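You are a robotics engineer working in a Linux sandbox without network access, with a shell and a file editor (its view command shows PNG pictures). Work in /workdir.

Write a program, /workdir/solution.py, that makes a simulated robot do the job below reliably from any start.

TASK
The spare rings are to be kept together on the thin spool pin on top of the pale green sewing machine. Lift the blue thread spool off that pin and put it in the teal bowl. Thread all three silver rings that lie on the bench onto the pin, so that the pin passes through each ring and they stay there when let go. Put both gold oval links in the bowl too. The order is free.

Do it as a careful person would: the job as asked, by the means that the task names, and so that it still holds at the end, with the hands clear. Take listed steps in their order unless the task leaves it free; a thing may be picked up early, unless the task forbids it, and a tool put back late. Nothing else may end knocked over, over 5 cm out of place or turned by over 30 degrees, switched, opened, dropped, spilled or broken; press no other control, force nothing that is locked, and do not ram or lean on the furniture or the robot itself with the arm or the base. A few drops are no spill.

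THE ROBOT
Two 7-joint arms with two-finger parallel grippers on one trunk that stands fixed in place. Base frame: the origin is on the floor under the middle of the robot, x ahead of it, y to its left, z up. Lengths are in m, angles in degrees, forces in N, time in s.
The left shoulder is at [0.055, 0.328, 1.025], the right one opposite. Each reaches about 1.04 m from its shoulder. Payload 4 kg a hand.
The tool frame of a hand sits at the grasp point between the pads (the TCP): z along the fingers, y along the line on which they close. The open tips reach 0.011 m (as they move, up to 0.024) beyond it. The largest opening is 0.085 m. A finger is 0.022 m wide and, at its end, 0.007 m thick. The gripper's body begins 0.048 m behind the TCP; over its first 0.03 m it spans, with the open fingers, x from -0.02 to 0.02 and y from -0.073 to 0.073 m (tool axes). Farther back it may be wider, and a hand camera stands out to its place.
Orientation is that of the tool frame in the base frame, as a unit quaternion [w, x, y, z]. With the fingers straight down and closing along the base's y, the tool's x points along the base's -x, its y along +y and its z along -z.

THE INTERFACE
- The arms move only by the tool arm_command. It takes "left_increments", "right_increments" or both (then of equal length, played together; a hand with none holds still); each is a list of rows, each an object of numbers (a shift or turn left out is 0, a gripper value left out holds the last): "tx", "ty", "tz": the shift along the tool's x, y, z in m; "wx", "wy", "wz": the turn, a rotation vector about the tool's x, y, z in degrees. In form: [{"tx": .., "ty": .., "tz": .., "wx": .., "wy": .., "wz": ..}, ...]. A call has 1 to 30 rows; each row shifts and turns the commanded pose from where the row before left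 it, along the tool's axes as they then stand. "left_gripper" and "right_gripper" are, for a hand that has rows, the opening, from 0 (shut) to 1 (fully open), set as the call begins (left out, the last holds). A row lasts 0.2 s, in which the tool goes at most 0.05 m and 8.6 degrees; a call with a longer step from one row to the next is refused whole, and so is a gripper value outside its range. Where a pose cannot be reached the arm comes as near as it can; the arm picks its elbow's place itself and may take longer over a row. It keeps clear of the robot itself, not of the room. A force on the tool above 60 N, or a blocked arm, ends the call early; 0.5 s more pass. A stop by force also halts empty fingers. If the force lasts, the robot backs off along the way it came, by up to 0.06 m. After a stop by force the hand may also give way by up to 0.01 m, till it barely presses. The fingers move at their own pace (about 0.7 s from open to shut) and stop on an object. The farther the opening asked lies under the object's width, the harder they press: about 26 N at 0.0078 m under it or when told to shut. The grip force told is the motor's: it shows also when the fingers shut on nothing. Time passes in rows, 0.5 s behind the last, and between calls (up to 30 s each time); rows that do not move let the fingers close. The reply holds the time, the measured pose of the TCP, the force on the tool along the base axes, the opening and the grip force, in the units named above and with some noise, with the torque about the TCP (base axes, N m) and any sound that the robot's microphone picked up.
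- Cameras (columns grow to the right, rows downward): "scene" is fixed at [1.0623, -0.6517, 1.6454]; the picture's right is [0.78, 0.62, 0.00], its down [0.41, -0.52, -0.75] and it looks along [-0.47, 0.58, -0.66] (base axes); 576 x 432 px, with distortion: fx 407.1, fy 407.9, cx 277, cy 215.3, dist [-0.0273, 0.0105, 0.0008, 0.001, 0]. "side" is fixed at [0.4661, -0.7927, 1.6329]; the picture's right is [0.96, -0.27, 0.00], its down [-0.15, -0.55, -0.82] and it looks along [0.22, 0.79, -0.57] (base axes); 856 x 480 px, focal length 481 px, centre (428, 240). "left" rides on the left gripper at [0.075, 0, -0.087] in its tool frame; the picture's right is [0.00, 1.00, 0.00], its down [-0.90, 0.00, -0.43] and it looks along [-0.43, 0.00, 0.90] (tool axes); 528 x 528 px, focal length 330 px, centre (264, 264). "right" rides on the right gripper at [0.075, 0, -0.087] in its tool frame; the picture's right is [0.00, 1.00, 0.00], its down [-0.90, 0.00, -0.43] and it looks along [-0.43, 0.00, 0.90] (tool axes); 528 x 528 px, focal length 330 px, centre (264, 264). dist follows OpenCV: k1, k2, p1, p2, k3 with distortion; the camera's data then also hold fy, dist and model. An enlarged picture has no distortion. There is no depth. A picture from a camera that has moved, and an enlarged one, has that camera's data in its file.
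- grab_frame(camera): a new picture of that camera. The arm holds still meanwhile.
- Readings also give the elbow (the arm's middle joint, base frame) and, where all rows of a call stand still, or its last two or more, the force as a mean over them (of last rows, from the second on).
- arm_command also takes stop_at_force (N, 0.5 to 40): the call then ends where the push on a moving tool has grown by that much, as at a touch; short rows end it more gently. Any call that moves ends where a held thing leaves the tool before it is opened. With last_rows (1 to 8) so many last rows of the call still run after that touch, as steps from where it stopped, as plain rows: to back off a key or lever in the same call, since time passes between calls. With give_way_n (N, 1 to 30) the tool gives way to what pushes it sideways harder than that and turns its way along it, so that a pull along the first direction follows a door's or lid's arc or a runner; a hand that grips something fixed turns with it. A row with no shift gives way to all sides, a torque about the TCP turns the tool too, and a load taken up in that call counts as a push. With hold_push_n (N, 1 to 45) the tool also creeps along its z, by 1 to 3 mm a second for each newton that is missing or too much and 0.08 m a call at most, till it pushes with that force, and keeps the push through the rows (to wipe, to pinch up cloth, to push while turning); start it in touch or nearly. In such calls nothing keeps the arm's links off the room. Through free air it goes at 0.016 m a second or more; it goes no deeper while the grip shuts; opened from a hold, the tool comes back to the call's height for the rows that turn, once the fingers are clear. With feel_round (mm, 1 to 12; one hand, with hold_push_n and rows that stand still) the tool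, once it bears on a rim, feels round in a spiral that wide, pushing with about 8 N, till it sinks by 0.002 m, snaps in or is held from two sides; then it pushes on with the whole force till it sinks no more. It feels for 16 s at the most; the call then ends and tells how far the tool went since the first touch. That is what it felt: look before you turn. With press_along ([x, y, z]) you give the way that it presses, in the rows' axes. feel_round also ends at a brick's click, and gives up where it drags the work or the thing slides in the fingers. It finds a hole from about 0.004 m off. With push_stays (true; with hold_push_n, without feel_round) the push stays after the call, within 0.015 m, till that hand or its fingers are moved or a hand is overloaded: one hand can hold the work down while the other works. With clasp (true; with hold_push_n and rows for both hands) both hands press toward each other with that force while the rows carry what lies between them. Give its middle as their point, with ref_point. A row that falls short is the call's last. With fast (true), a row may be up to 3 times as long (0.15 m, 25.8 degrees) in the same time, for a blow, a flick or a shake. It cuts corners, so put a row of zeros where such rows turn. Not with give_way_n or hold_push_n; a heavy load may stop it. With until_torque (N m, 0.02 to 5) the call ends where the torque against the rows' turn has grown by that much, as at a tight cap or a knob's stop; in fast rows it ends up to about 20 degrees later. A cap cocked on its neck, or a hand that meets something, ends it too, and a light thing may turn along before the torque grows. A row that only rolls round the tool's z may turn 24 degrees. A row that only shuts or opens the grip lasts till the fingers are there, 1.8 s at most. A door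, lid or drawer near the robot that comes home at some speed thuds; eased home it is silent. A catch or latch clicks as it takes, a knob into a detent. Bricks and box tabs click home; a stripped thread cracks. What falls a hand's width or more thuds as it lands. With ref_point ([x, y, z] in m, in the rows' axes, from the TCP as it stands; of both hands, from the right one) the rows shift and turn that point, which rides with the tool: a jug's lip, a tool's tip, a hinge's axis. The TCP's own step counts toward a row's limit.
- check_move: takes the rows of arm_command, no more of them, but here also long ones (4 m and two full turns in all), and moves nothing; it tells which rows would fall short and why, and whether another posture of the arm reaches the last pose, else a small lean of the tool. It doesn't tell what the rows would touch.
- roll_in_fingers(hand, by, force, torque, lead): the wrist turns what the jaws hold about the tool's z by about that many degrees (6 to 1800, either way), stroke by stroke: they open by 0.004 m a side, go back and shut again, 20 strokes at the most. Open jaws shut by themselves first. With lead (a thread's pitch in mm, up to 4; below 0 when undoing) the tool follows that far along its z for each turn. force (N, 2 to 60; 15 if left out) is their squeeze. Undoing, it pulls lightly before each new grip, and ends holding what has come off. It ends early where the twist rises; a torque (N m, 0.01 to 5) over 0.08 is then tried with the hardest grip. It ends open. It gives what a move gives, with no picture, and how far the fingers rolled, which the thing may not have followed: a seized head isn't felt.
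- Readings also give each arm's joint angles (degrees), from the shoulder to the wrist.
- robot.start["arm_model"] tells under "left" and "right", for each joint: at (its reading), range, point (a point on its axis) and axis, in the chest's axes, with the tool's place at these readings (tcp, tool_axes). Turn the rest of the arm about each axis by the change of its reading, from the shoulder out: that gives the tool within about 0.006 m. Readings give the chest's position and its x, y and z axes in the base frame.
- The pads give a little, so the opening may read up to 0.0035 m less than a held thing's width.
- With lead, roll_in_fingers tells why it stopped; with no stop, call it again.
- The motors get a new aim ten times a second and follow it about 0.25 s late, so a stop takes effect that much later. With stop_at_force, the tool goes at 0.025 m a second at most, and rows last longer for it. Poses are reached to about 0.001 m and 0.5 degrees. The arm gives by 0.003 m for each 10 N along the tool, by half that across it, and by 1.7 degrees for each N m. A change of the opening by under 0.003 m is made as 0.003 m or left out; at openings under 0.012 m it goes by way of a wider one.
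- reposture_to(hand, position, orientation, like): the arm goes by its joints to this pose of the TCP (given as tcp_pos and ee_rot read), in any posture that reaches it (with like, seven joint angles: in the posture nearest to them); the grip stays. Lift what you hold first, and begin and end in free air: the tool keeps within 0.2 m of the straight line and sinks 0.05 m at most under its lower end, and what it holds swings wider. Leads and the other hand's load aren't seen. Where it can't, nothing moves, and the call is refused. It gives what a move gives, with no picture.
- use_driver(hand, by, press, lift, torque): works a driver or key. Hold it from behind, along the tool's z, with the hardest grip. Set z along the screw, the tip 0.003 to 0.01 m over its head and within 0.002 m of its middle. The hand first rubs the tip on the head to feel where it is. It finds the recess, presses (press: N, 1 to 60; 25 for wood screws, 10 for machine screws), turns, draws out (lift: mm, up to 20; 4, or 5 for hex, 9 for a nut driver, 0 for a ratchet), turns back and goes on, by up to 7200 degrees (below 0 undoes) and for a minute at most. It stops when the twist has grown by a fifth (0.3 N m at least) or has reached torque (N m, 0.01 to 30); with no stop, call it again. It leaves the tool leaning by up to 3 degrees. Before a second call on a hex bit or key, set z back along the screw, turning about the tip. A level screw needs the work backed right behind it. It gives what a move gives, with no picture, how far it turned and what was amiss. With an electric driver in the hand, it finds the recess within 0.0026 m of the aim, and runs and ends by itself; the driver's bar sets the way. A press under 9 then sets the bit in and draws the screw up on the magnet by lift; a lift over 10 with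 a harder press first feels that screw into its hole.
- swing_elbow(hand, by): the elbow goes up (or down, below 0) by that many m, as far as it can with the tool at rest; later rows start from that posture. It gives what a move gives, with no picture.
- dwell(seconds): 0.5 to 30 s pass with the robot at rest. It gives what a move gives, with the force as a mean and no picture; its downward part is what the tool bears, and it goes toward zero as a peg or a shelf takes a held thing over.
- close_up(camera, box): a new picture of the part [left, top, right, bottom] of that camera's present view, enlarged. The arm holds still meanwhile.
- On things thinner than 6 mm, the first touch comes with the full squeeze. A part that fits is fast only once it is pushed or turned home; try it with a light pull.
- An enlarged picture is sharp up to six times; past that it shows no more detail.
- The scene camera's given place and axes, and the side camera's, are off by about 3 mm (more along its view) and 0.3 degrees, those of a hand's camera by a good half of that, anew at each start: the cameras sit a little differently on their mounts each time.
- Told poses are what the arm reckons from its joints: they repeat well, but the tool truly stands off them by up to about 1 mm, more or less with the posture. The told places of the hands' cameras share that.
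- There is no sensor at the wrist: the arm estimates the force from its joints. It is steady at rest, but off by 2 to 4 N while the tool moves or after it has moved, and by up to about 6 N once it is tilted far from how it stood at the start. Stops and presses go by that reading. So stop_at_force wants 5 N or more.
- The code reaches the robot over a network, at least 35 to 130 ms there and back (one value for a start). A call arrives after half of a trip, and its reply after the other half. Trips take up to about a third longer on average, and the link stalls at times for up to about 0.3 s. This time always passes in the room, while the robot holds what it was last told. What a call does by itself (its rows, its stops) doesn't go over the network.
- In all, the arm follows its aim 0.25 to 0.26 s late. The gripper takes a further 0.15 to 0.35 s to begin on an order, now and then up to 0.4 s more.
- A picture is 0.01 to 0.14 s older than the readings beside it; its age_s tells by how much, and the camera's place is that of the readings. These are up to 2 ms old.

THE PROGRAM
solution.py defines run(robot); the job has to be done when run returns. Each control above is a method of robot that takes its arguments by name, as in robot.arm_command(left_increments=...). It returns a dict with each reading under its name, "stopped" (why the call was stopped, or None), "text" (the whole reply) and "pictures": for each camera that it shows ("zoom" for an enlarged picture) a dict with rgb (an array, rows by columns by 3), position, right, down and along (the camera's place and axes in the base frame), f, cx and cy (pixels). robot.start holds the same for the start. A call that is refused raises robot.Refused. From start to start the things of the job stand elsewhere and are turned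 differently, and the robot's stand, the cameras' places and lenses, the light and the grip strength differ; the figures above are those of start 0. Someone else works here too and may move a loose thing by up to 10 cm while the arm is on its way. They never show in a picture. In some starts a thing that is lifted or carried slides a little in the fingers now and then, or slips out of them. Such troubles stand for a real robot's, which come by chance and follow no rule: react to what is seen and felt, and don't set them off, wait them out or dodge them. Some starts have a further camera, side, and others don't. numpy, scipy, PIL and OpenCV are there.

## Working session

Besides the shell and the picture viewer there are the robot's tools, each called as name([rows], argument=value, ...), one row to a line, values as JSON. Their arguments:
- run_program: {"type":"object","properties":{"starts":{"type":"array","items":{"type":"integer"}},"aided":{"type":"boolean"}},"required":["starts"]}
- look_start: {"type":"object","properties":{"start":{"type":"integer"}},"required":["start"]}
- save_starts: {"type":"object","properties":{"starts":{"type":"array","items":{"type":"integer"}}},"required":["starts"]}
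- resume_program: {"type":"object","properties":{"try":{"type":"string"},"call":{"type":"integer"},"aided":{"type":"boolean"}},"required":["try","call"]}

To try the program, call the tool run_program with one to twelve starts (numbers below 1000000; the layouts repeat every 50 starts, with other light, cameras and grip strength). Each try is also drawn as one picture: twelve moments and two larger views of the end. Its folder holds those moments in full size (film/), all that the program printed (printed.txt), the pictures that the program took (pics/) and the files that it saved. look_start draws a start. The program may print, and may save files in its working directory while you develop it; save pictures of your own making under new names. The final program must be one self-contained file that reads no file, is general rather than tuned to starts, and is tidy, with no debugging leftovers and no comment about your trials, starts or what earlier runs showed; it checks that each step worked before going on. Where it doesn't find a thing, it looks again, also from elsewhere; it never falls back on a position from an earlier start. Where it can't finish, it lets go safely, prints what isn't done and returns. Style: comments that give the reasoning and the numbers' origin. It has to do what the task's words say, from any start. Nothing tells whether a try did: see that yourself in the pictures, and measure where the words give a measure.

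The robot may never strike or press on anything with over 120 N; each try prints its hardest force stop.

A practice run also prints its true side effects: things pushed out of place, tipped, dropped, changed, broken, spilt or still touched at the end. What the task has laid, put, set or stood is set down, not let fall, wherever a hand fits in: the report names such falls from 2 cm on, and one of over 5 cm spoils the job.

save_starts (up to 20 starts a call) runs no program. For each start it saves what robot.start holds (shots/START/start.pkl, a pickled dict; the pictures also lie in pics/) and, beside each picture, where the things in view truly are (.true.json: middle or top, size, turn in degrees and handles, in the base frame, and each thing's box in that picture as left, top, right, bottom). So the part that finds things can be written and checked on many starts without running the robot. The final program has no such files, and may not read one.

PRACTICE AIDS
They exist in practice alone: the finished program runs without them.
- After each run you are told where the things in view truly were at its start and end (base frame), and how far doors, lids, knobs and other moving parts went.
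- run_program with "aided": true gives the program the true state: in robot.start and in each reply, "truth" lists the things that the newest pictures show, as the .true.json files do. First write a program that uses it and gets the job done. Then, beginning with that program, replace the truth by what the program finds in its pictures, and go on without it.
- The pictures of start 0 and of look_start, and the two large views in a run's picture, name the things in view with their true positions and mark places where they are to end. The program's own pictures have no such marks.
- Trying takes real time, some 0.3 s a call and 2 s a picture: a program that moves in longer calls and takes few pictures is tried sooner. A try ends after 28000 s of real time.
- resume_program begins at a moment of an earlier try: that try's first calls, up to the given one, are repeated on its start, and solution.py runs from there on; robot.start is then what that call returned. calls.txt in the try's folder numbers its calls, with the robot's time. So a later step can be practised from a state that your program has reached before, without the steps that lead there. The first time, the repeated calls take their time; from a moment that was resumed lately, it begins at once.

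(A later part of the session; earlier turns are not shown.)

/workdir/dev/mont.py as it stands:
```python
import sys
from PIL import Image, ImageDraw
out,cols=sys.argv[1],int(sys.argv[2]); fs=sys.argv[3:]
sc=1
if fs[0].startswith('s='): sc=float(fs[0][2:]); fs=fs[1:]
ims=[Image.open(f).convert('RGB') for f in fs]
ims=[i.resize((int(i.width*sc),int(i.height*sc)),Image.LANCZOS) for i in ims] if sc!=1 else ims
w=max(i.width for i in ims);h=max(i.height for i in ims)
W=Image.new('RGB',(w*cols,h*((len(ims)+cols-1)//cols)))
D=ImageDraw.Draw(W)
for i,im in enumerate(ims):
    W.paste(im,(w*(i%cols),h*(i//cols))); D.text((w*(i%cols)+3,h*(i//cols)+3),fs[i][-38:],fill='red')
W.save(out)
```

```bash
cd /workdir/runs/047_start683/pics; python3 /workdir/dev/mont.py /tmp/m683.png 4 s=0.7 092_right.png 094_right.png 101_right.png 106_right.png; cd /workdir; grep -l "job.onto_pin = drop" runs/*/solution.py | while read f; do d=$(dirname $f); echo == $d; cat $d/printed.txt | cut -c1-150; done
```

```text
== runs/028_start10
[ -40  -40 1081] -> [[-356, -171, 803], [-39, -38, 1072]]
[-140  -40 1081] -> [[-296, 9, 803]]
[ -50  -40 1081] -> [[-180, -104, 803]]
[-110  -40 1081] -> [[-306, 159, 803]]
[ -60  -40 1081] -> [[-167, 157, 803]]
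[-100  -40 1081] -> [[-2573, 4310, 11]]
[ -70  -40 1081] -> [[-351, 12, 803], [-2579, 4309, 3]]
[ -90  -40 1081] -> [[-192, 35, 803], [-2579, 4309, 3]]
[ -80  -40 1081] -> [[311, 644, 3], [-2579, 4309, 3]]
[ -40  -40 1081] -> [[-598, 11, 3], [311, 644, 3], [-2579, 4309, 3]]
== runs/028_start11
[   0  -80 1081] -> [[4, -82, 1071]]
   the jaws shut to 32 mm and do not have it
   the left arm did not get there (None)
   it had to be laid down on the way
[   0  -90 1081] -> [[6, -89, 1070], [-107, -247, 803]]
   the jaws shut to 32 mm and do not have it
[   0 -140 1081] -> [[7, -89, 1070], [10, -183, 803]]
   the jaws shut to 32 mm and do not have it
[   0 -100 1081] -> [[8, -89, 1070], [0, -101, 1073]]
   it is not where it was seen
   the left arm did not get there (None)
== runs/028_start16
[   0  -80 1081] -> [[-3, -80, 1071]]
   the jaws shut to 31 mm and do not have it
[   0 -150 1081] -> [[-43, -127, 806], [4, -92, 1070]]
   it is not where it was seen
   the jaws shut to 31 mm and do not have it
[   0  -90 1081] -> [[5, -145, 803], [5, -92, 1070]]
   the left arm did not get there (None)
   it had to be laid down on the way
   it is not where it was seen
   the jaws shut to 31 mm and do not have it
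[   0 -100 1081] -> [[-65, -176, 803], [5, -91, 1070]]
   the jaws shut to 32 mm and do not have it
[   0 -130 1081] -> []
   x
[   0 -110 1081] -> []
   x
[   0 -120 1081] -> []
   x
== runs/028_start24
[ -40  -40 1081] -> [[-366, -36, 803], [-347, -212, 803]]
   it slipped out of the fingers
[-140  -40 1081] -> [[-281, 129, 803]]
[ -50  -40 1081] -> [[-197, -38, 803]]
[-110  -40 1081] -> [[-160, 75, 803]]
[ -60  -40 1081] -> []
   x
[-100  -40 1081] -> [[-123, 55, 803]]
[ -70  -40 1081] -> []
   x
[ -90  -40 1081] -> []
   x
[ -80  -40 1081] -> []
   x
[ -40  -40 1081] -> []
   x
[-140  -40 1081] -> [[-351, -873, 3], [-316, -159, 803], [-136, -242, 803]]
[ -50  -40 1081] -> [[-351, -873, 3], [-198, -37, 803]]
[-110  -40 1081] -> [[-351, -873, 3], [-159, 93, 803]]
[ -60  -40 1081] -> [[-351, -873, 3], [-116, -49, 803]]
[-100  -40 1081] -> [[-351, -873, 3], [-137, -104, 803]]
[ -70  -40 1081] -> [[-351, -873, 3], [-139, -42, 803]]
[ -90  -40 1081] -> [[-351, -873, 3], [-148, -85, 803]]
[ -80  -40 1081] -> [[-351, -873, 3], [-77, -68, 863]]
```

View /tmp/m683.png

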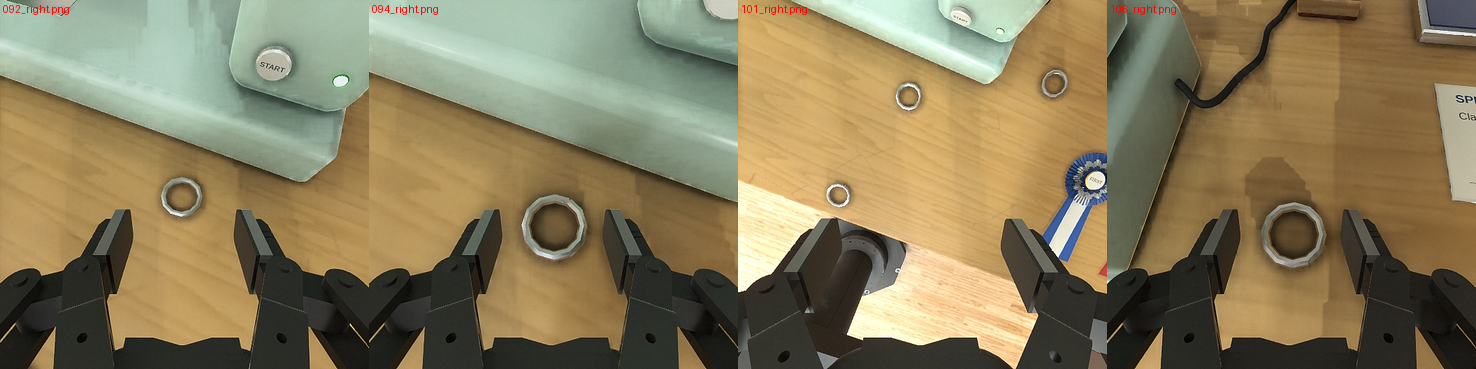

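```bash
cd /workdir; md5sum solution.py dev/final_v2.py
```

```text
05e11e0c1d5d3f8314f5f082906b1e5e  solution.py
05e11e0c1d5d3f8314f5f082906b1e5e  dev/final_v2.py
```

run_program(starts=[692,693,694,695,696,697,698,699,700,701,702,703])

```text
start 692: the program ran to its end; ended at 267 s after 108 calls; force stops 0; side effects: none; picture: runs/049_start692/film.png
truly, at the start (base frame, m): thread spool middle [0.885, -0.1, 1.092], turned -90.0 degrees; bowl middle [0.677, 0.197, 0.831], turned 127.0 degrees; harness ring middle [0.555, -0.284, 0.803], turned -136.0 degrees; spool pin top [0.885, -0.1, 1.07], turned -90.0 degrees; harness ring middle [0.703, -0.25, 0.803], turned 144.0 degrees; harness ring middle [0.787, -0.299, 0.803], turned -3.0 degrees; hook link middle [0.628, 0.016, 0.802], turned -176.0 degrees; hook link middle [0.636, -0.192, 0.802], turned 52.0 degrees
truly, at the end (base frame, m): thread spool middle [0.675, 0.201, 0.828], turned -41.0 degrees; bowl middle [0.677, 0.197, 0.831], turned 127.0 degrees; harness ring middle [0.885, -0.098, 1.079], turned -85.0 degrees; spool pin top [0.885, -0.1, 1.07], turned -90.0 degrees; harness ring middle [0.883, -0.099, 1.073], turned 152.0 degrees; harness ring middle [0.883, -0.098, 1.085], turned 8.0 degrees; hook link middle [0.678, 0.199, 0.811], turned -125.0 degrees; hook link middle [0.678, 0.199, 0.806], turned 55.0 degrees
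truly, parts that move: sewing machine start button slides from 0 (shut) to 3 (open) mm: -0 at the start, -0 to -0 on the way, -0 at the end; sewing machine hand wheel turns from 0 (shut) to 360 (open) degrees: -0 at the start, -0 to -0 on the way, -0 at the end; ribbon drawer slides from 0 (shut) to 340 (open) mm: 0 at the start, 0 to 0 on the way, 0 at the end; presser foot lifter slides from 0 (shut) to 30 (open) mm: 0.3 at the start, 0.3 to 0.3 on the way, 0.3 at the end; bells drawer slides from 0 (shut) to 120 (open) mm: 0 at the start, 0 to 0 on the way, 0 at the end
Done: spool and links in the bowl, rings on the pin.

start 693: the program ran to its end; ended at 318 s after 113 calls; force stops 0; side effects: none; picture: runs/049_start693/film.png
truly, at the start (base frame, m): thread spool middle [0.885, -0.05, 1.092], turned -90.0 degrees; bowl middle [0.597, 0.228, 0.831], turned -84.0 degrees; harness ring middle [0.755, 0.043, 0.803], turned -11.0 degrees; spool pin top [0.885, -0.05, 1.07], turned -90.0 degrees; harness ring middle [0.925, -0.283, 0.803], turned 100.0 degrees; harness ring middle [0.799, -0.29, 0.803], turned -5.0 degrees; hook link middle [0.687, -0.165, 0.802], turned -176.0 degrees; hook link middle [0.528, 0.097, 0.802], turned 69.0 degrees
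truly, at the end (base frame, m): thread spool middle [0.597, 0.225, 0.828], turned -139.0 degrees; bowl middle [0.597, 0.228, 0.831], turned -84.0 degrees; harness ring middle [0.883, -0.052, 1.073], turned -10.0 degrees; spool pin top [0.885, -0.05, 1.07], turned -90.0 degrees; harness ring middle [0.881, -0.051, 1.085], turned 115.0 degrees; harness ring middle [0.882, -0.051, 1.079], turned 39.0 degrees; hook link middle [0.598, 0.232, 0.811], turned -89.0 degrees; hook link middle [0.598, 0.232, 0.806], turned 90.0 degrees
truly, parts that move: sewing machine start button slides from 0 (shut) to 3 (open) mm: -0 at the start, -0 to -0 on the way, -0 at the end; ribbon drawer slides from 0 (shut) to 340 (open) mm: 0 at the start, 0 to 0 on the way, 0 at the end; presser foot lifter slides from 0 (shut) to 30 (open) mm: 0.3 at the start, 0.3 to 0.3 on the way, 0.3 at the end; sewing machine hand wheel turns from 0 (shut) to 360 (open) degrees: -0 at the start, -0 to -0 on the way, -0 at the end; bells drawer slides from 0 (shut) to 120 (open) mm: 0 at the start, 0 to 0 on the way, 0 at the end
Done: spool and links in the bowl, rings on the pin.

start 694: the program ran to its end; ended at 333 s after 143 calls; force stops 0; side effects: none; picture: runs/049_start694/film.png
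truly, at the start (base frame, m): thread spool middle [0.885, -0.05, 1.092], turned -90.0 degrees; bowl middle [0.606, 0.13, 0.831], turned -32.0 degrees; harness ring middle [0.741, -0.042, 0.803], turned 163.0 degrees; spool pin top [0.885, -0.05, 1.07], turned -90.0 degrees; harness ring middle [0.906, -0.285, 0.803], turned 81.0 degrees; harness ring middle [0.53, -0.349, 0.803], turned 153.0 degrees; hook link middle [0.63, 0.004, 0.802], turned 153.0 degrees; hook link middle [0.743, 0.164, 0.802], turned -51.0 degrees
truly, at the end (base frame, m): thread spool middle [0.611, 0.134, 0.828], turned -8.0 degrees; bowl middle [0.606, 0.13, 0.831], turned -32.0 degrees; harness ring middle [0.883, -0.05, 1.073], turned 158.0 degrees; spool pin top [0.885, -0.05, 1.07], turned -90.0 degrees; harness ring middle [0.884, -0.049, 1.079], turned 95.0 degrees; harness ring middle [0.885, -0.049, 1.085], turned -131.0 degrees; hook link middle [0.608, 0.131, 0.806], turned 82.0 degrees; hook link middle [0.607, 0.133, 0.811], turned -89.0 degrees
truly, parts that move: sewing machine start button slides from 0 (shut) to 3 (open) mm: -0 at the start, -0 to -0 on the way, -0 at the end; sewing machine hand wheel turns from 0 (shut) to 360 (open) degrees: -0 at the start, -0 to -0 on the way, -0 at the end; ribbon drawer slides from 0 (shut) to 340 (open) mm: 0 at the start, 0 to 0 on the way, 0 at the end; presser foot lifter slides from 0 (shut) to 30 (open) mm: 0.3 at the start, 0.3 to 0.3 on the way, 0.3 at the end; bells drawer slides from 0 (shut) to 120 (open) mm: 0 at the start, 0 to 0 on the way, 0 at the end; snaps drawer slides from 0 (shut) to 120 (open) mm: 0 at the start, 0 to 0 on the way, 0 at the end; felt drawer slides from 0 (shut) to 340 (open) mm: 0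 at the start, 0 to 0 on the way, 0 at the end
ring: it slipped out of the fingers
Done: spool and links in the bowl, rings on the pin.

start 695: the program ran to its end; ended at 306 s after 115 calls; force stops 0; side effects: none; picture: runs/049_start695/film.png
truly, at the start (base frame, m): thread spool middle [0.885, 0.0, 1.092], turned -90.0 degrees; bowl middle [0.678, 0.258, 0.831], turned -106.0 degrees; harness ring middle [0.79, -0.174, 0.803], turned 156.0 degrees; spool pin top [0.885, 0.0, 1.07], turned -90.0 degrees; harness ring middle [0.838, -0.289, 0.803], turned -31.0 degrees; harness ring middle [0.564, -0.02, 0.803], turned -147.0 degrees; hook link middle [0.595, -0.142, 0.802], turned 98.0 degrees; hook link middle [0.63, 0.078, 0.802], turned 56.0 degrees
truly, at the end (base frame, m): thread spool middle [0.669, 0.265, 0.827], turned -119.0 degrees; bowl middle [0.678, 0.258, 0.831], turned -106.0 degrees; harness ring middle [0.886, 0.0, 1.085], turned 163.0 degrees; spool pin top [0.885, 0.0, 1.07], turned -90.0 degrees; harness ring middle [0.883, 0.0, 1.079], turned -12.0 degrees; harness ring middle [0.886, 0.0, 1.073], turned -148.0 degrees; hook link middle [0.673, 0.262, 0.81], turned -125.0 degrees; hook link middle [0.681, 0.26, 0.806], turned 53.0 degrees
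truly, parts that move: sewing machine start button slides from 0 (shut) to 3 (open) mm: -0 at the start, -0 to -0 on the way, -0 at the end; ribbon drawer slides from 0 (shut) to 340 (open) mm: 0 at the start, 0 to 0 on the way, 0 at the end; presser foot lifter slides from 0 (shut) to 30 (open) mm: 0.3 at the start, 0.3 to 0.3 on the way, 0.3 at the end; sewing machine hand wheel turns from 0 (shut) to 360 (open) degrees: -0 at the start, -0 to -0 on the way, -0 at the end; bells drawer slides from 0 (shut) to 120 (open) mm: 0 at the start, 0 to 0 on the way, 0 at the end
link: it is not where it was seen
Done: spool and links in the bowl, rings on the pin.

start 696: the program ran to its end; ended at 313 s after 117 calls; force stops 0; side effects: none; picture: runs/049_start696/film.png
truly, at the start (base frame, m): thread spool middle [0.885, -0.05, 1.092], turned -90.0 degrees; bowl middle [0.571, 0.265, 0.831], turned 163.0 degrees; harness ring middle [0.697, -0.227, 0.803], turned -134.0 degrees; spool pin top [0.885, -0.05, 1.07], turned -90.0 degrees; harness ring middle [0.537, -0.345, 0.803], turned 90.0 degrees; harness ring middle [0.672, -0.1, 0.803], turned 49.0 degrees; hook link middle [0.749, 0.067, 0.802], turned -171.0 degrees; hook link middle [0.542, -0.104, 0.802], turned 115.0 degrees
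truly, at the end (base frame, m): thread spool middle [0.572, 0.265, 0.828], turned -139.0 degrees; bowl middle [0.571, 0.265, 0.831], turned 163.0 degrees; harness ring middle [0.881, -0.05, 1.079], turned -122.0 degrees; spool pin top [0.885, -0.05, 1.07], turned -90.0 degrees; harness ring middle [0.883, -0.048, 1.085], turned 159.0 degrees; harness ring middle [0.883, -0.048, 1.073], turned 45.0 degrees; hook link middle [0.573, 0.268, 0.811], turned -101.0 degrees; hook link middle [0.568, 0.268, 0.806], turned 128.0 degrees
truly, parts that move: sewing machine start button slides from 0 (shut) to 3 (open) mm: -0 at the start, -0 to -0 on the way, -0 at the end; ribbon drawer slides from 0 (shut) to 340 (open) mm: 0 at the start, 0 to 0 on the way, 0 at the end; presser foot lifter slides from 0 (shut) to 30 (open) mm: 0.3 at the start, 0.3 to 0.3 on the way, 0.3 at the end; sewing machine hand wheel turns from 0 (shut) to 360 (open) degrees: -0 at the start, -0 to -0 on the way, -0 at the end; bells drawer slides from 0 (shut) to 120 (open) mm: 0 at the start, 0 to 0 on the way, 0 at the end; felt drawer slides from 0 (shut) to 340 (open) mm: 0 at the start, 0 to 0 on the way, 0 at the end
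Done: spool and links in the bowl, rings on the pin.

start 697: the program ran to its end; ended at 433 s after 168 calls; force stops 0; side effects: none; picture: runs/049_start697/film.png
truly, at the start (base frame, m): thread spool middle [0.885, -0.05, 1.092], turned -90.0 degrees; bowl middle [0.573, 0.294, 0.831], turned -57.0 degrees; harness ring middle [0.533, -0.244, 0.803], turned 72.0 degrees; spool pin top [0.885, -0.05, 1.07], turned -90.0 degrees; harness ring middle [0.622, -0.187, 0.803], turned 134.0 degrees; harness ring middle [0.751, -0.036, 0.803], turned 171.0 degrees; hook link middle [0.689, 0.058, 0.802], turned 85.0 degrees; hook link middle [0.728, 0.199, 0.802], turned 43.0 degrees
truly, at the end (base frame, m): thread spool middle [0.574, 0.294, 0.828], turned -19.0 degrees; bowl middle [0.573, 0.294, 0.831], turned -57.0 degrees; harness ring middle [0.884, -0.049, 1.079], turned 116.0 degrees; spool pin top [0.885, -0.05, 1.07], turned -90.0 degrees; harness ring middle [0.882, -0.051, 1.085], turned -53.0 degrees; harness ring middle [0.879, -0.051, 1.073], turned 162.0 degrees; hook link middle [0.573, 0.298, 0.811], turned 80.0 degrees; hook link middle [0.573, 0.299, 0.806], turned 81.0 degrees
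truly, parts that move: sewing machine start button slides from 0 (shut) to 3 (open) mm: -0 at the start, -0 to -0 on the way, -0 at the end; ribbon drawer slides from 0 (shut) to 340 (open) mm: 0 at the start, 0 to 0 on the way, 0 at the end; presser foot lifter slides from 0 (shut) to 30 (open) mm: 0.3 at the start, 0.3 to 0.3 on the way, 0.3 at the end; sewing machine hand wheel turns from 0 (shut) to 360 (open) degrees: -0 at the start, -0 to -0 on the way, -0 at the end; bells drawer slides from 0 (shut) to 120 (open) mm: 0 at the start, 0 to 0 on the way, 0 at the end
ring: it slipped out of the fingers
ring: it slipped out of the fingers
ring: it slipped out of the fingers
Done: spool and links in the bowl, rings on the pin.

start 698: the program ran to its end; ended at 286 s after 112 calls; force stops 0; side effects: none; picture: runs/049_start698/film.png
truly, at the start (base frame, m): thread spool middle [0.885, -0.05, 1.092], turned -90.0 degrees; bowl middle [0.608, 0.177, 0.831], turned -161.0 degrees; harness ring middle [0.846, -0.232, 0.803], turned -95.0 degrees; spool pin top [0.885, -0.05, 1.07], turned -90.0 degrees; harness ring middle [0.582, -0.032, 0.803], turned 126.0 degrees; harness ring middle [0.551, 0.064, 0.803], turned -7.0 degrees; hook link middle [0.674, -0.069, 0.802], turned -99.0 degrees; hook link middle [0.725, 0.135, 0.802], turned 68.0 degrees
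truly, at the end (base frame, m): thread spool middle [0.602, 0.173, 0.828], turned -162.0 degrees; bowl middle [0.608, 0.177, 0.831], turned -161.0 degrees; harness ring middle [0.882, -0.052, 1.085], turned -84.0 degrees; spool pin top [0.885, -0.05, 1.07], turned -90.0 degrees; harness ring middle [0.883, -0.052, 1.073], turned 95.0 degrees; harness ring middle [0.885, -0.051, 1.079], turned -27.0 degrees; hook link middle [0.608, 0.174, 0.806], turned -93.0 degrees; hook link middle [0.609, 0.173, 0.811], turned 79.0 degrees
truly, parts that move: sewing machine start button slides from 0 (shut) to 3 (open) mm: -0 at the start, -0 to -0 on the way, -0 at the end; ribbon drawer slides from 0 (shut) to 340 (open) mm: 0 at the start, 0 to 0 on the way, 0 at the end; presser foot lifter slides from 0 (shut) to 30 (open) mm: 0.3 at the start, 0.3 to 0.3 on the way, 0.3 at the end; sewing machine hand wheel turns from 0 (shut) to 360 (open) degrees: -0 at the start, -0 to -0 on the way, -0 at the end; bells drawer slides from 0 (shut) to 120 (open) mm: 0 at the start, 0 to 0 on the way, 0 at the end; hutch lamp switch turns from 0 (shut) to 50 (open) degrees: 50 at the start, 50 to 50 on the way, 50 at the end
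Done: spool and links in the bowl, rings on the pin.

start 699: the program ran to its end; ended at 423 s after 151 calls; force stops 0; side effects: none; picture: runs/049_start699/film.png
truly, at the start (base frame, m): thread spool middle [0.935, -0.05, 1.092], turned -90.0 degrees; bowl middle [0.649, 0.267, 0.831], turned 81.0 degrees; harness ring middle [0.674, -0.285, 0.803], turned 93.0 degrees; spool pin top [0.935, -0.05, 1.07], turned -90.0 degrees; harness ring middle [0.782, -0.281, 0.803], turned 161.0 degrees; harness ring middle [0.612, -0.073, 0.803], turned 177.0 degrees; hook link middle [0.593, -0.205, 0.802], turned 135.0 degrees; hook link middle [0.612, 0.132, 0.802], turned -77.0 degrees
truly, at the end (base frame, m): thread spool middle [0.647, 0.263, 0.831], turned -17.0 degrees; bowl middle [0.649, 0.267, 0.831], turned 81.0 degrees; harness ring middle [0.933, -0.051, 1.073], turned 125.0 degrees; spool pin top [0.935, -0.05, 1.07], turned -90.0 degrees; harness ring middle [0.935, -0.05, 1.085], turned -124.0 degrees; harness ring middle [0.934, -0.05, 1.079], turned 150.0 degrees; hook link middle [0.648, 0.261, 0.812], turned -126.0 degrees; hook link middle [0.651, 0.271, 0.806], turned -121.0 degrees
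truly, parts that move: sewing machine start button slides from 0 (shut) to 3 (open) mm: -0 at the start, -0 to -0 on the way, -0 at the end; sewing machine hand wheel turns from 0 (shut) to 360 (open) degrees: -0 at the start, -0 to -0 on the way, -0 at the end; ribbon drawer slides from 0 (shut) to 340 (open) mm: 0 at the start, 0 to 0 on the way, 0 at the end; presser foot lifter slides from 0 (shut) to 30 (open) mm: 0.3 at the start, 0.3 to 0.3 on the way, 0.3 at the end; bells drawer slides from 0 (shut) to 120 (open) mm: 0 at the start, 0 to 0 on the way, 0 at the end
link: it slipped out of the fingers
link: it slipped out of the fingers
link: it did not follow the fingers
Done: spool and links in the bowl, rings on the pin.

start 700: the program ran to its end; ended at 276 s after 115 calls; force stops 0; side effects: none; picture: runs/049_start700/film.png
truly, at the start (base frame, m): thread spool middle [0.885, -0.05, 1.092], turned -90.0 degrees; bowl middle [0.557, 0.167, 0.831], turned -84.0 degrees; harness ring middle [0.874, -0.283, 0.803], turned -85.0 degrees; spool pin top [0.885, -0.05, 1.07], turned -90.0 degrees; harness ring middle [0.623, -0.192, 0.803], turned 32.0 degrees; harness ring middle [0.764, -0.273, 0.803], turned -154.0 degrees; hook link middle [0.562, 0.03, 0.802], turned 57.0 degrees; hook link middle [0.677, 0.199, 0.802], turned 29.0 degrees
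truly, at the end (base frame, m): thread spool middle [0.567, 0.275, 0.828], turned -13.0 degrees; bowl middle [0.566, 0.266, 0.831], turned -82.0 degrees; harness ring middle [0.882, -0.05, 1.079], turned -70.0 degrees; spool pin top [0.885, -0.05, 1.07], turned -90.0 degrees; harness ring middle [0.884, -0.05, 1.073], turned 67.0 degrees; harness ring middle [0.884, -0.05, 1.085], turned -119.0 degrees; hook link middle [0.564, 0.265, 0.811], turned 90.0 degrees; hook link middle [0.566, 0.269, 0.806], turned 102.0 degrees
truly, parts that move: sewing machine start button slides from 0 (shut) to 3 (open) mm: -0 at the start, -0 to -0 on the way, -0 at the end; ribbon drawer slides from 0 (shut) to 340 (open) mm: 0 at the start, 0 to 0 on the way, 0 at the end; presser foot lifter slides from 0 (shut) to 30 (open) mm: 0.3 at the start, 0.3 to 0.3 on the way, 0.3 at the end; sewing machine hand wheel turns from 0 (shut) to 360 (open) degrees: -0 at the start, -0 to -0 on the way, -0 at the end; bells drawer slides from 0 (shut) to 120 (open) mm: 0 at the start, 0 to 0 on the way, 0 at the end; snaps drawer slides from 0 (shut) to 120 (open) mm: 0 at the start, 0 to 0 on the way, 0 at the end
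Done: spool and links in the bowl, rings on the pin.

start 701: the program ran to its end; ended at 285 s after 114 calls; force stops 0; side effects: none; picture: runs/049_start701/film.png
truly, at the start (base frame, m): thread spool middle [0.885, -0.05, 1.092], turned -90.0 degrees; bowl middle [0.646, 0.275, 0.831], turned -134.0 degrees; harness ring middle [0.578, 0.001, 0.803], turned 100.0 degrees; spool pin top [0.885, -0.05, 1.07], turned -90.0 degrees; harness ring middle [0.617, -0.141, 0.803], turned -16.0 degrees; harness ring middle [0.776, -0.209, 0.803], turned -149.0 degrees; hook link middle [0.537, -0.119, 0.802], turned -138.0 degrees; hook link middle [0.696, -0.122, 0.802], turned 107.0 degrees
truly, at the end (base frame, m): thread spool middle [0.648, 0.279, 0.828], turned -37.0 degrees; bowl middle [0.646, 0.275, 0.831], turned -134.0 degrees; harness ring middle [0.883, -0.053, 1.073], turned 96.0 degrees; spool pin top [0.885, -0.05, 1.07], turned -90.0 degrees; harness ring middle [0.883, -0.052, 1.079], turned -35.0 degrees; harness ring middle [0.884, -0.052, 1.085], turned -141.0 degrees; hook link middle [0.647, 0.279, 0.806], turned -122.0 degrees; hook link middle [0.645, 0.278, 0.811], turned -106.0 degrees
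truly, parts that move: ribbon drawer slides from 0 (shut) to 340 (open) mm: 0 at the start, 0 to 0 on the way, 0 at the end; presser foot lifter slides from 0 (shut) to 30 (open) mm: 0.3 at the start, 0.3 to 0.3 on the way, 0.3 at the end; sewing machine hand wheel turns from 0 (shut) to 360 (open) degrees: -0 at the start, -0 to -0 on the way, -0 at the end; sewing machine start button slides from 0 (shut) to 3 (open) mm: -0 at the start, -0 to -0 on the way, -0 at the end; bells drawer slides from 0 (shut) to 120 (open) mm: 0 at the start, 0 to 0 on the way, 0 at the end
link: it is not where it was seen
link: it lies otherwise than was thought
Done: spool and links in the bowl, rings on the pin.

start 702: the program ran to its end; ended at 221 s after 100 calls; force stops 0; side effects: none; picture: runs/049_start702/film.png
truly, at the start (base frame, m): thread spool middle [0.885, -0.1, 1.092], turned -90.0 degrees; bowl middle [0.721, 0.212, 0.831], turned 91.0 degrees; harness ring middle [0.687, -0.066, 0.803], turned 164.0 degrees; spool pin top [0.885, -0.1, 1.07], turned -90.0 degrees; harness ring middle [0.868, -0.352, 0.803], turned -139.0 degrees; harness ring middle [0.727, -0.289, 0.803], turned 130.0 degrees; hook link middle [0.557, 0.056, 0.802], turned 159.0 degrees; hook link middle [0.526, -0.025, 0.802], turned -135.0 degrees
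truly, at the end (base frame, m): thread spool middle [0.731, 0.212, 0.828], turned -83.0 degrees; bowl middle [0.721, 0.212, 0.831], turned 91.0 degrees; harness ring middle [0.878, -0.101, 1.073], turned 158.0 degrees; spool pin top [0.885, -0.1, 1.07], turned -90.0 degrees; harness ring middle [0.884, -0.099, 1.085], turned -120.0 degrees; harness ring middle [0.883, -0.1, 1.079], turned 143.0 degrees; hook link middle [0.718, 0.212, 0.806], turned -175.0 degrees; hook link middle [0.72, 0.212, 0.811], turned -174.0 degrees
truly, parts that move: sewing machine start button slides from 0 (shut) to 3 (open) mm: -0 at the start, -0 to -0 on the way, -0 at the end; sewing machine hand wheel turns from 0 (shut) to 360 (open) degrees: -0 at the start, -0 to -0 on the way, -0 at the end; ribbon drawer slides from 0 (shut) to 340 (open) mm: 0 at the start, 0 to 0 on the way, 0 at the end; presser foot lifter slides from 0 (shut) to 30 (open) mm: 0.3 at the start, 0.3 to 0.3 on the way, 0.3 at the end; bells drawer slides from 0 (shut) to 120 (open) mm: 0 at the start, 0 to 0 on the way, 0 at the end
Done: spool and links in the bowl, rings on the pin.

start 703: the program ran to its end; ended at 526 s after 203 calls; force stops 0; side effects: machine spool on the floor; machine spool was dropped, not set down; thread spool was let fall 113 cm into its place; picture: runs/049_start703/film.png
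truly, at the start (base frame, m): thread spool middle [0.885, -0.1, 1.092], turned -90.0 degrees; bowl middle [0.577, 0.197, 0.831], turned 44.0 degrees; harness ring middle [0.525, -0.054, 0.803], turned -92.0 degrees; spool pin top [0.885, -0.1, 1.07], turned -90.0 degrees; harness ring middle [0.545, -0.133, 0.803], turned -106.0 degrees; harness ring middle [0.733, -0.281, 0.803], turned -78.0 degrees; hook link middle [0.727, -0.068, 0.802], turned 21.0 degrees; hook link middle [0.558, 0.021, 0.802], turned 121.0 degrees
truly, at the end (base frame, m): thread spool middle [0.443, -0.553, 0.016], turned 151.0 degrees; bowl middle [0.577, 0.197, 0.831], turned 44.0 degrees; harness ring middle [0.883, -0.101, 1.079], turned -77.0 degrees; spool pin top [0.885, -0.1, 1.07], turned -90.0 degrees; harness ring middle [0.884, -0.098, 1.073], turned -152.0 degrees; harness ring middle [0.885, -0.101, 1.085], turned -62.0 degrees; hook link middle [0.58, 0.195, 0.811], turned 107.0 degrees; hook link middle [0.578, 0.199, 0.806], turned 112.0 degrees
truly, parts that move: sewing machine start button slides from 0 (shut) to 3 (open) mm: -0 at the start, -0 to -0 on the way, -0 at the end; ribbon drawer slides from 0 (shut) to 340 (open) mm: 0 at the start, 0 to 0 on the way, 0 at the end; presser foot lifter slides from 0 (shut) to 30 (open) mm: 0.3 at the start, 0.3 to 0.3 on the way, 0.3 at the end; sewing machine hand wheel turns from 0 (shut) to 360 (open) degrees: -0 at the start, -0 to -0 on the way, -0 at the end; hutch lamp switch turns from 0 (shut) to 50 (open) degrees: 50 at the start, 50 to 50 on the way, 50 at the end; felt drawer slides from 0 (shut) to 340 (open) mm: 0 at the start, 0 to 0 on the way, 0 at the end; button press ram slides from 0 (shut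) to 45 (open) mm: -0 at the start, -0 to -0 on the way, -0 at the end
spool: it slipped out of the fingers
spool: it does not show in the bowl
Not done: 1 spool(s) not in the bowl
```

```bash
cd /workdir/runs/049_start703; sed -n 38,135p calls.txt | awk '{printf "%s:%s:%s  ", $1,$2,substr($4,1,4)}'; echo; ls pics | grep png | tr '\n' ' '
```

```text
38:98.8:arm_  39:100.0:arm_  40:104.8:arm_  41:104.9:grab  42:107.8:arm_  43:109.4:arm_  44:110.6:arm_  45:112.4:arm_  46:112.5:grab  47:118.3:arm_  48:121.5:repo  49:134.6:arm_  50:134.7:grab  51:136.3:arm_  52:136.4:grab  53:140.5:arm_  54:142.7:arm_  55:145.2:arm_  56:150.1:arm_  57:151.7:dwel  58:155.5:arm_  59:155.6:grab  60:169.1:arm_  61:169.2:grab  62:170.7:arm_  63:170.8:grab  64:174.2:arm_  65:175.4:arm_  66:176.8:arm_  67:180.3:arm_  68:180.4:grab  69:183.3:arm_  70:185.7:arm_  71:186.5:arm_  72:187.3:arm_  73:188.1:arm_  74:189.9:arm_  75:190.1:grab  76:195.9:arm_  77:202.6:arm_  78:202.7:grab  79:207.9:arm_  80:211.3:arm_  81:211.4:grab  82:215.9:arm_  83:221.9:arm_  84:222.0:grab  85:226.3:arm_  86:226.4:grab  87:231.2:arm_  88:235.0:repo  89:238.6:arm_  90:238.7:grab  91:241.7:arm_  92:241.8:grab  93:245.4:arm_  94:249.6:arm_  95:249.7:grab  96:253.3:arm_  97:253.4:grab  98:257.4:arm_  99:257.5:grab  100:263.4:arm_  101:268.1:arm_  102:268.2:grab  103:272.6:arm_  104:276.5:arm_  105:276.6:grab  106:280.7:arm_  107:286.6:arm_  108:286.7:grab  109:288.6:arm_  110:288.7:grab  111:290.4:arm_  112:291.8:arm_  113:293.8:arm_  114:301.4:arm_  115:304.2:arm_  116:305.4:arm_  117:307.4:arm_  118:307.5:grab  119:311.6:arm_  120:323.3:repo  121:329.4:arm_  122:329.4:grab  123:332.1:arm_  124:332.1:grab  125:333.9:arm_  126:335.3:arm_  127:336.5:arm_  128:342.4:arm_  129:345.0:arm_  130:346.1:arm_  131:348.1:arm_  132:348.2:grab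  133:352.3:arm_  134:354.6:arm_  135:364.4:repo  
000_left.png 000_right.png 000_scene.png 000_side.png 009_left.png 013_right.png 015_right.png 016_scene.png 017_side.png 020_right.png 026_left.png 028_left.png 035_left.png 041_left.png 046_right.png 048_right.png 055_right.png 061_right.png 067_right.png 069_right.png 078_right.png 081_right.png 083_right.png 089_right.png 097_right.png 101_right.png 104_left.png 108_right.png 110_right.png 115_left.png 117_left.png 121_right.png 123_right.png 125_right.png 129_left.png 132_right.png 136_right.png 138_right.png 147_right.png 152_right.png 154_right.png 163_right.png 170_right.png 172_right.png 181_right.png 183_right.png 185_right.png 187_right.png 189_right.png 193_right.png 195_right.png 197_right.png 199_right.png 201_right.png 205_left.png 208_right.png 211_left.png 215_right.png 218_left.png 220_left.png 222_left.png 224_left.png 228_right.png 231_left.png 233_left.png 238_right.png 240_right.png 
```

View /workdir/runs/049_start703/film.png

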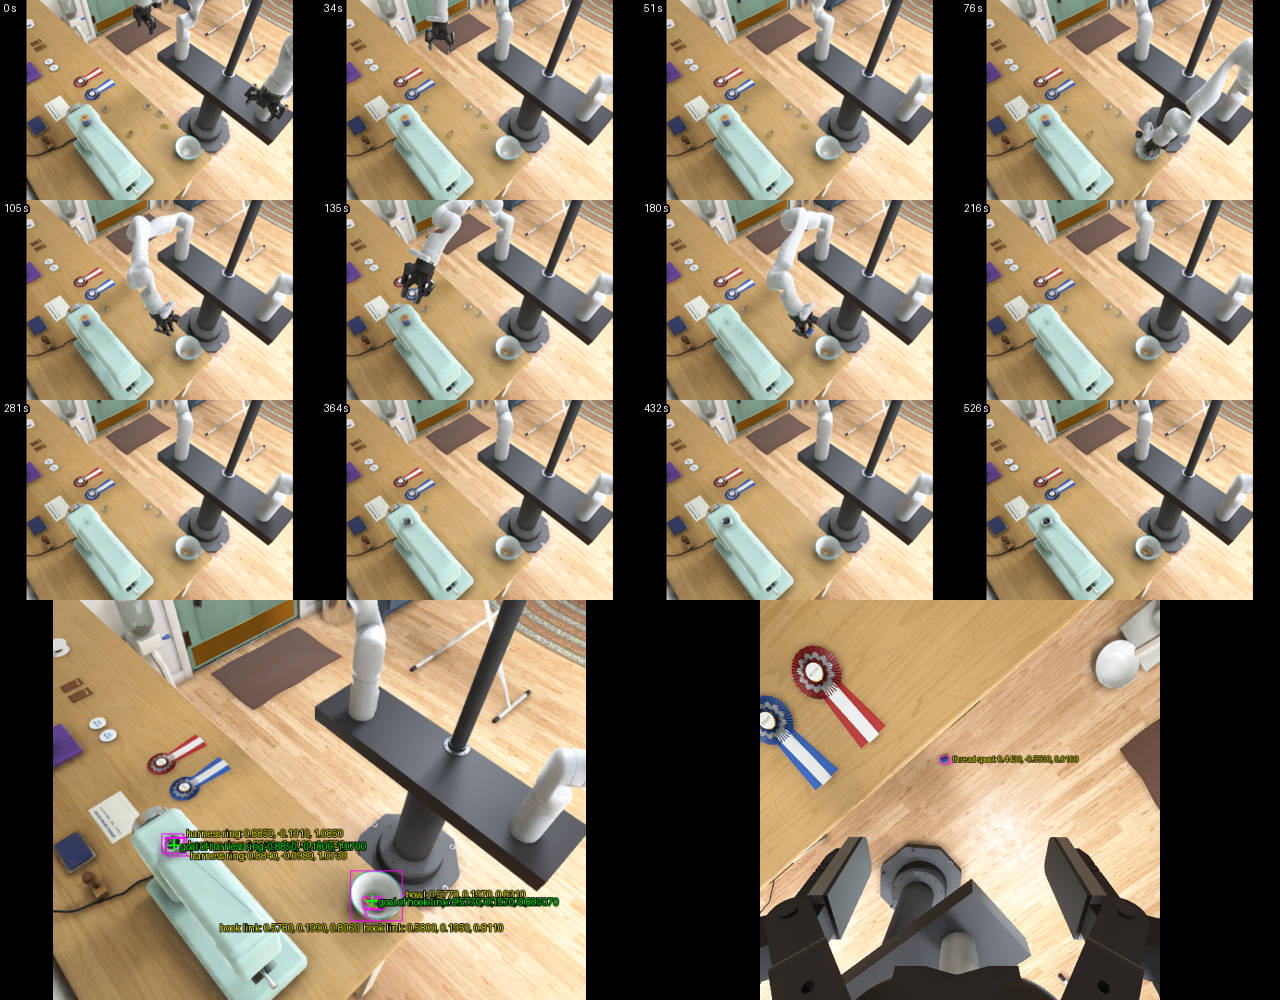

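```bash
cd /workdir/runs/049_start703/pics; python3 /workdir/dev/mont.py /tmp/m703.png 3 s=0.9 078_right.png 081_right.png 083_right.png 089_right.png 097_right.png 101_right.png
```

```text
(no output)
```

View /tmp/m703.png

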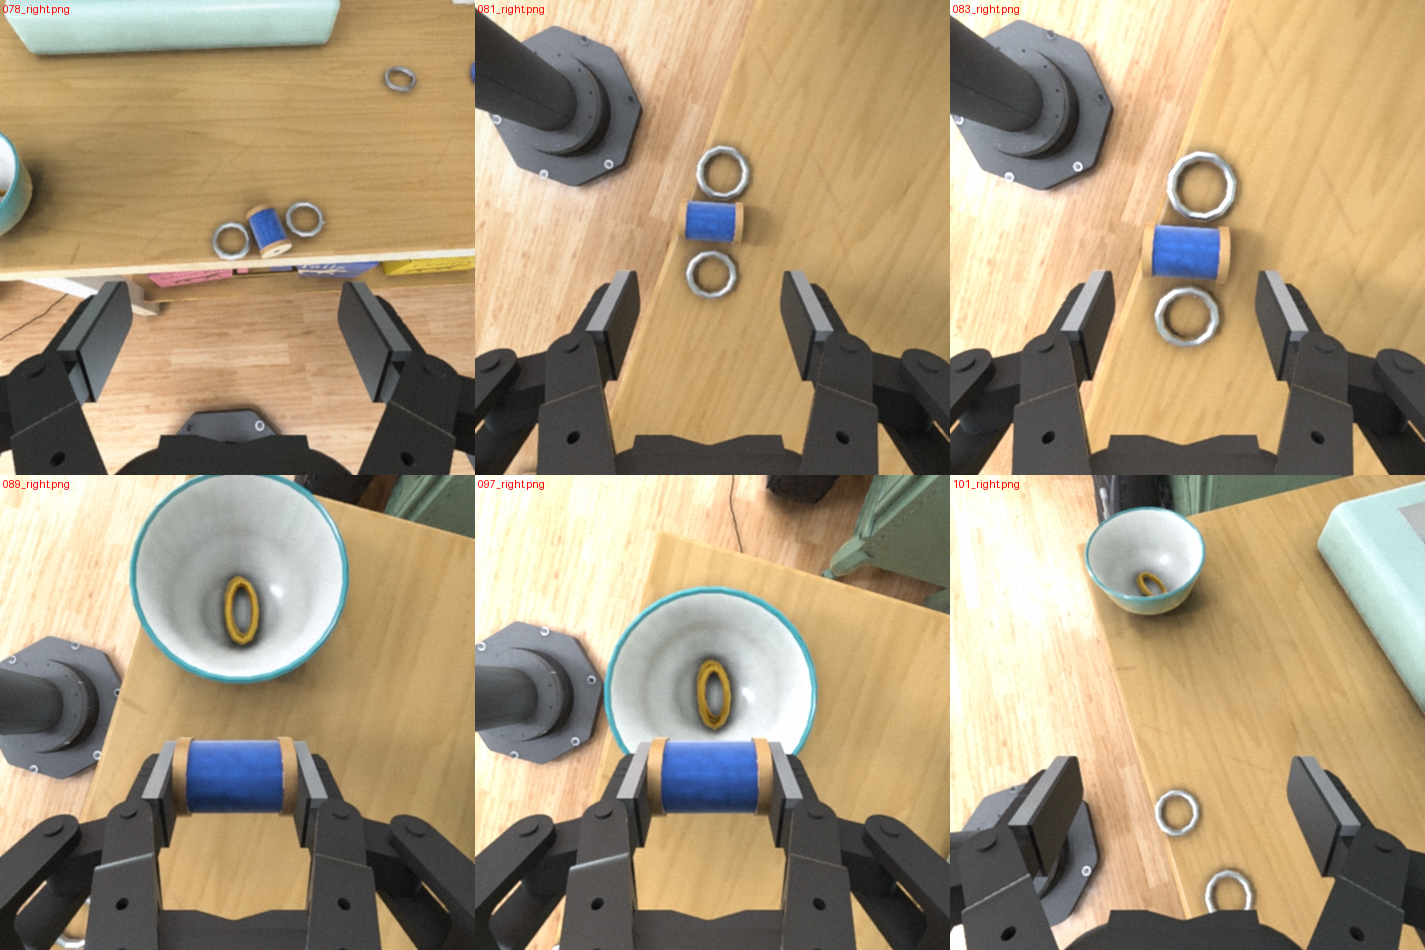

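```bash
cd /workdir/dev; cat x_inj.py; echo ------; cat x_slip.py; echo ------; cat ed.py; echo ------; cat mk.sh; echo -----; cat t_carry.py; echo; grep -h "set_gap" ../runs/04[0-3]*/log.txt 2>/dev/null | awk '{print $(NF-2), $NF}' | sort | uniq -c | awk '$2==0.015||$2==0.022||$2==0.031||$2==0.035||$2==0.042' | head -70
```

```text
# ---- development only: open the fingers at chosen places, to practise the recovery
_J = {}
_put = Job.put_away
def _put2(job, thing):
    _J['job'], _J['kind'] = job, thing.kind
    return _put(job, thing)
Job.put_away = _put2
_play = Arm.play
def _play2(arm, poses, **o):
    if arm.load is not None:
        site = _J['job'].site
        for rule in PLAN:
            kind, index, test = rule
            if kind != _J['kind'] or site.done[kind] != index: continue
            fine = np.vstack([between(a, b, 0.003, 5) for a, b in zip([arm.aim, *poses], poses)])
            for p in fine:
                c = to_base(p, arm.load[:, :3]).mean(0)
                if test(site.local(c), apart(c, site.bowl)):
                    PLAN.remove(rule)
                    i = int(np.argmin(np.linalg.norm((np.array(poses) - p)[:, :3], axis=1)))
                    head = [*poses[:max(i - 1, 0)]]
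                    _play(arm, head + list(between(head[-1] if head else arm.aim, p, 0.03, 6)))
                    place, asked = arm.load_place(), arm.asked
                    arm.load = None
                    _play(arm, [arm.aim], **arm.gripper(arm.gap + 0.012)); heard = arm.reading['text']
                    _play(arm, [arm.aim] * 3, **arm.gripper(asked)); heard += arm.reading['text']
                    LOG('INJECT', kind, index, site.local(place), 'thud' in heard)
                    raise Lost('injected drop', place, silent='thud' not in heard)
    return _play(arm, poses, **o)
Arm.play = _play2
INBOWL = lambda l, r: r < 0.025
TOP = lambda d: lambda l, r: l[2] > 1.1 and np.hypot(*l[:2]) < d
HIGH = lambda z: lambda l, r: l[2] > z
DOWN = lambda z: lambda l, r: l[2] < z
------


def run(robot):
    log = open('log.txt', 'w')
    import builtins; real = builtins.print
    builtins.print = lambda *a, **k: real(*a, file=log)
    job = Job(robot); job.prepare(); job.survey(); site = job.site
    def see(arm, kind):
        T = job.eyes.things(job.eyes.shot(arm.hand, 'carry ' + kind, arm))
        return min([t for t in T if t.kind == kind], key=lambda t: np.linalg.norm(t.centre - arm.aim[:3]))
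    def carry(arm, thing, n, tag):
        base = arm.aim.copy(); t0 = arm.reading['time']; out = []
        try:
            for i in range(n):
                arm.move(shifted(base, [0, 0.10, 0.01]), base, shifted(base, [0, 0.10, 0.01]), base, step=0.02)
                t = see(arm, thing.kind)
                s = (to_tool(arm.measured(), t.centre) - arm.load[:, :3].mean(0)) * 1000
                out.append('%.0f,%.0f/%s' % (s[0], s[2], t.raw.get('tilt')))
        except Dropped:
            out.append('LOST')
        real(tag, 'grip %.0f' % arm.read('grip_force'), 't %.0f' % (arm.reading['time'] - t0), ' '.join(out))
    spool = [t for t in site.things if t.kind == 'spool'][0]
    g = job.approach(spool); job.pick(spool, g); arm = g.arm
    spot = np.array([0.66, -0.16, BENCH_Z + SPOOL_H / 2])
    az = float(arm.facing(spot))
    arm.travel(site, np.array([*spot[:2], 0.88, az, 45]))
    # stand the spool on the bench: the hand must lean as it did on the pin, so over the bench's front it is simply laid
    arm.move(np.array([*spot[:2], 0.86, az, 20])); arm.feel(np.array([*spot[:2], 0.83, az, 20])); arm.set_gap(0.06); arm.move(shifted(arm.aim, 0.08 * UP))
    for k in range(5):
        t = see(arm, 'spool'); site.things.append(t)
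        g = choose_grasp(site, [arm], t)
        arm.travel(site, look_pose(g.pose), gap=g.opening); t2 = see(arm, 'spool'); g.pose = shifted(g.pose, (t2.centre - t.centre) * [1, 1, 0]); t.centre = t2.centre
        try:
            job.pick(t, g); arm.move(shifted(g.pose, 0.015 * UP))
            carry(arm, t, 5, 'spool')
            if arm.load is not None: arm.move(shifted(g.pose, 0.001 * UP), step=0.005)
        except Setback as e: real('spool', e)
        arm.set_gap(0.07); arm.move(shifted(arm.aim, 0.08 * UP))
        if t in site.things: site.things.remove(t)
    # rings held still, and with the lightest squeeze
    for k, mode in enumerate(['still', 'still', 'light', 'light', 'light']):
        try:
            for a in job.arms:
                a.move(shifted(a.aim, 0.05 * UP)); a.take_posture(job.parking(a))
            job.survey()
            ring = min([t for t in site.things if t.kind == 'ring'], key=lambda t: np.linalg.norm(t.centre[:2] - [0.62, 0.0]))
            g = job.approach(ring); arm = g.arm
            if mode == 'light':
                job.set_down_tips(arm, g.pose)
                for _ in range(2): arm.play([arm.aim], **arm.gripper(0.038))
                arm.gap = arm.read('finger_gap'); arm.load = held_balls(ring, g.pose); site.things.remove(ring)
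            else: job.pick(ring, g)
            arm.move(shifted(g.pose, 0.02 * UP))
            if mode == 'still':
                r = robot.dwell(seconds=30); arm.reading = r
                real('ring still', r[arm.hand + '_finger_gap'], r[arm.hand + '_grip_force'])
            else: carry(arm, ring, 5, 'ring light')
            if arm.load is not None: arm.move(shifted(g.pose, 0.001 * UP), step=0.005)
            arm.set_gap(0.057); arm.move(look_pose(g.pose))
        except Setback as e: real('ring', mode, e)
------
def sub(f, *pairs):
    s=open(f).read()
    for a,b in pairs:
        if isinstance(a, tuple):
            i=s.index(a[0]); j=s.index(a[1], i); s=s[:i]+b+s[j:]; continue
        assert s.count(a)==1,(f,a,s.count(a))
        s=s.replace(a,b)
    open(f,'w').write(s)
------
#!/bin/bash
cd /workdir/dev; cat "$@" > ../solution.py; python3 -m py_compile ../solution.py
-----
import sys,json,pickle,time
exec(open('/workdir/dev/t_plan.py').read().split("if __name__")[0])
W=float(sys.argv[1]); src=open('/workdir/dev/p3_plan.py').read()
src=src.replace("def bowl_release(site, arm, load, gap):","def bowl_release(site, arm, load, gap, start):").replace("    cost[height > BOWL_H] = np.inf","    cost += W * apart(beside[:, :3], start)\n    cost[height > BOWL_H] = np.inf").replace("grasp.width + LET_GO)[-1]","grasp.width + LET_GO, thing.centre)[-1]")
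exec(src)
O={'link':[],'spool':[],'ring':[]}
for s in range(0,50,2):
    r=R(); r.start=pickle.load(open(f'/workdir/shots/{s}/start.pkl','rb'))
    site=truth_site(json.load(open(f'/workdir/shots/{s}/pics/000_scene.true.json'))['things'])
    arms=[Arm(r,'left'),Arm(r,'right')]
    for t in sorted(site.things,key=lambda t:list(WANTED).index(t.kind)):
        if t.kind=='ring' and W: continue
        g=choose_grasp(site,arms,t); site.forget(t)
        if g is None: continue
        a=g.arm; a.load=held_balls(t,g.pose); a.gap=g.width; a.aim=shifted(g.pose,(SPOOL_LIFT if t.kind=='spool' else .03)*UP)
        if t.kind=='ring':
            over,p,c=threading_poses(site,a,t,g.pose); goal=shifted(over,.004*UP-.045*heading(over[3])); rest=[over]
        else:
            p,c=bowl_release(site,a,a.load,g.width+LET_GO,t.centre); goal=beside_bowl(site,a.load,p[3]); rest=list(bowl_entry(site,a,p,room_to_slide(a,p)))
        try: w=[a.aim,*a.route(site,goal)]
        except Stuck: print('stuck',s,t.kind); a.load=None; continue
        def ex(w):
            P=np.vstack([w[0]]+[between(x,y,.005,2) for x,y in zip(w,w[1:])]); C=to_base(P,a.load[:,:3]).mean(1); d=np.linalg.norm(np.diff(C,axis=0),axis=1)
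            return d.sum(),(d*site.hazard(C[1:])).sum()
        O[t.kind].append([*ex(w),*ex([goal,*rest]),sum(len(between(x,y,.03,6)) for x,y in zip(w,w[1:])),abs(p[3]-a.facing(p)),a.strain(p),p[4],p[2]]); a.load=None
for k,o in O.items():
    if o: print(W,k,len(o),'len haz | len haz | rows az strain tilt z',np.mean(o,0).round(2),'max',np.max(o,0).round(2))

      5 0.0150 0.0248
      1 0.0220 0.0307
      1 0.0220 0.0312
      1 0.0220 0.0316
      3 0.0310 0.0408
      4 0.0310 0.0413
      1 0.0310 0.0415
      1 0.0310 0.0416
      1 0.0350 0.0348
      2 0.0350 0.0351
      1 0.0350 0.0352
      1 0.0420 0.0415
      1 0.0420 0.0424
```

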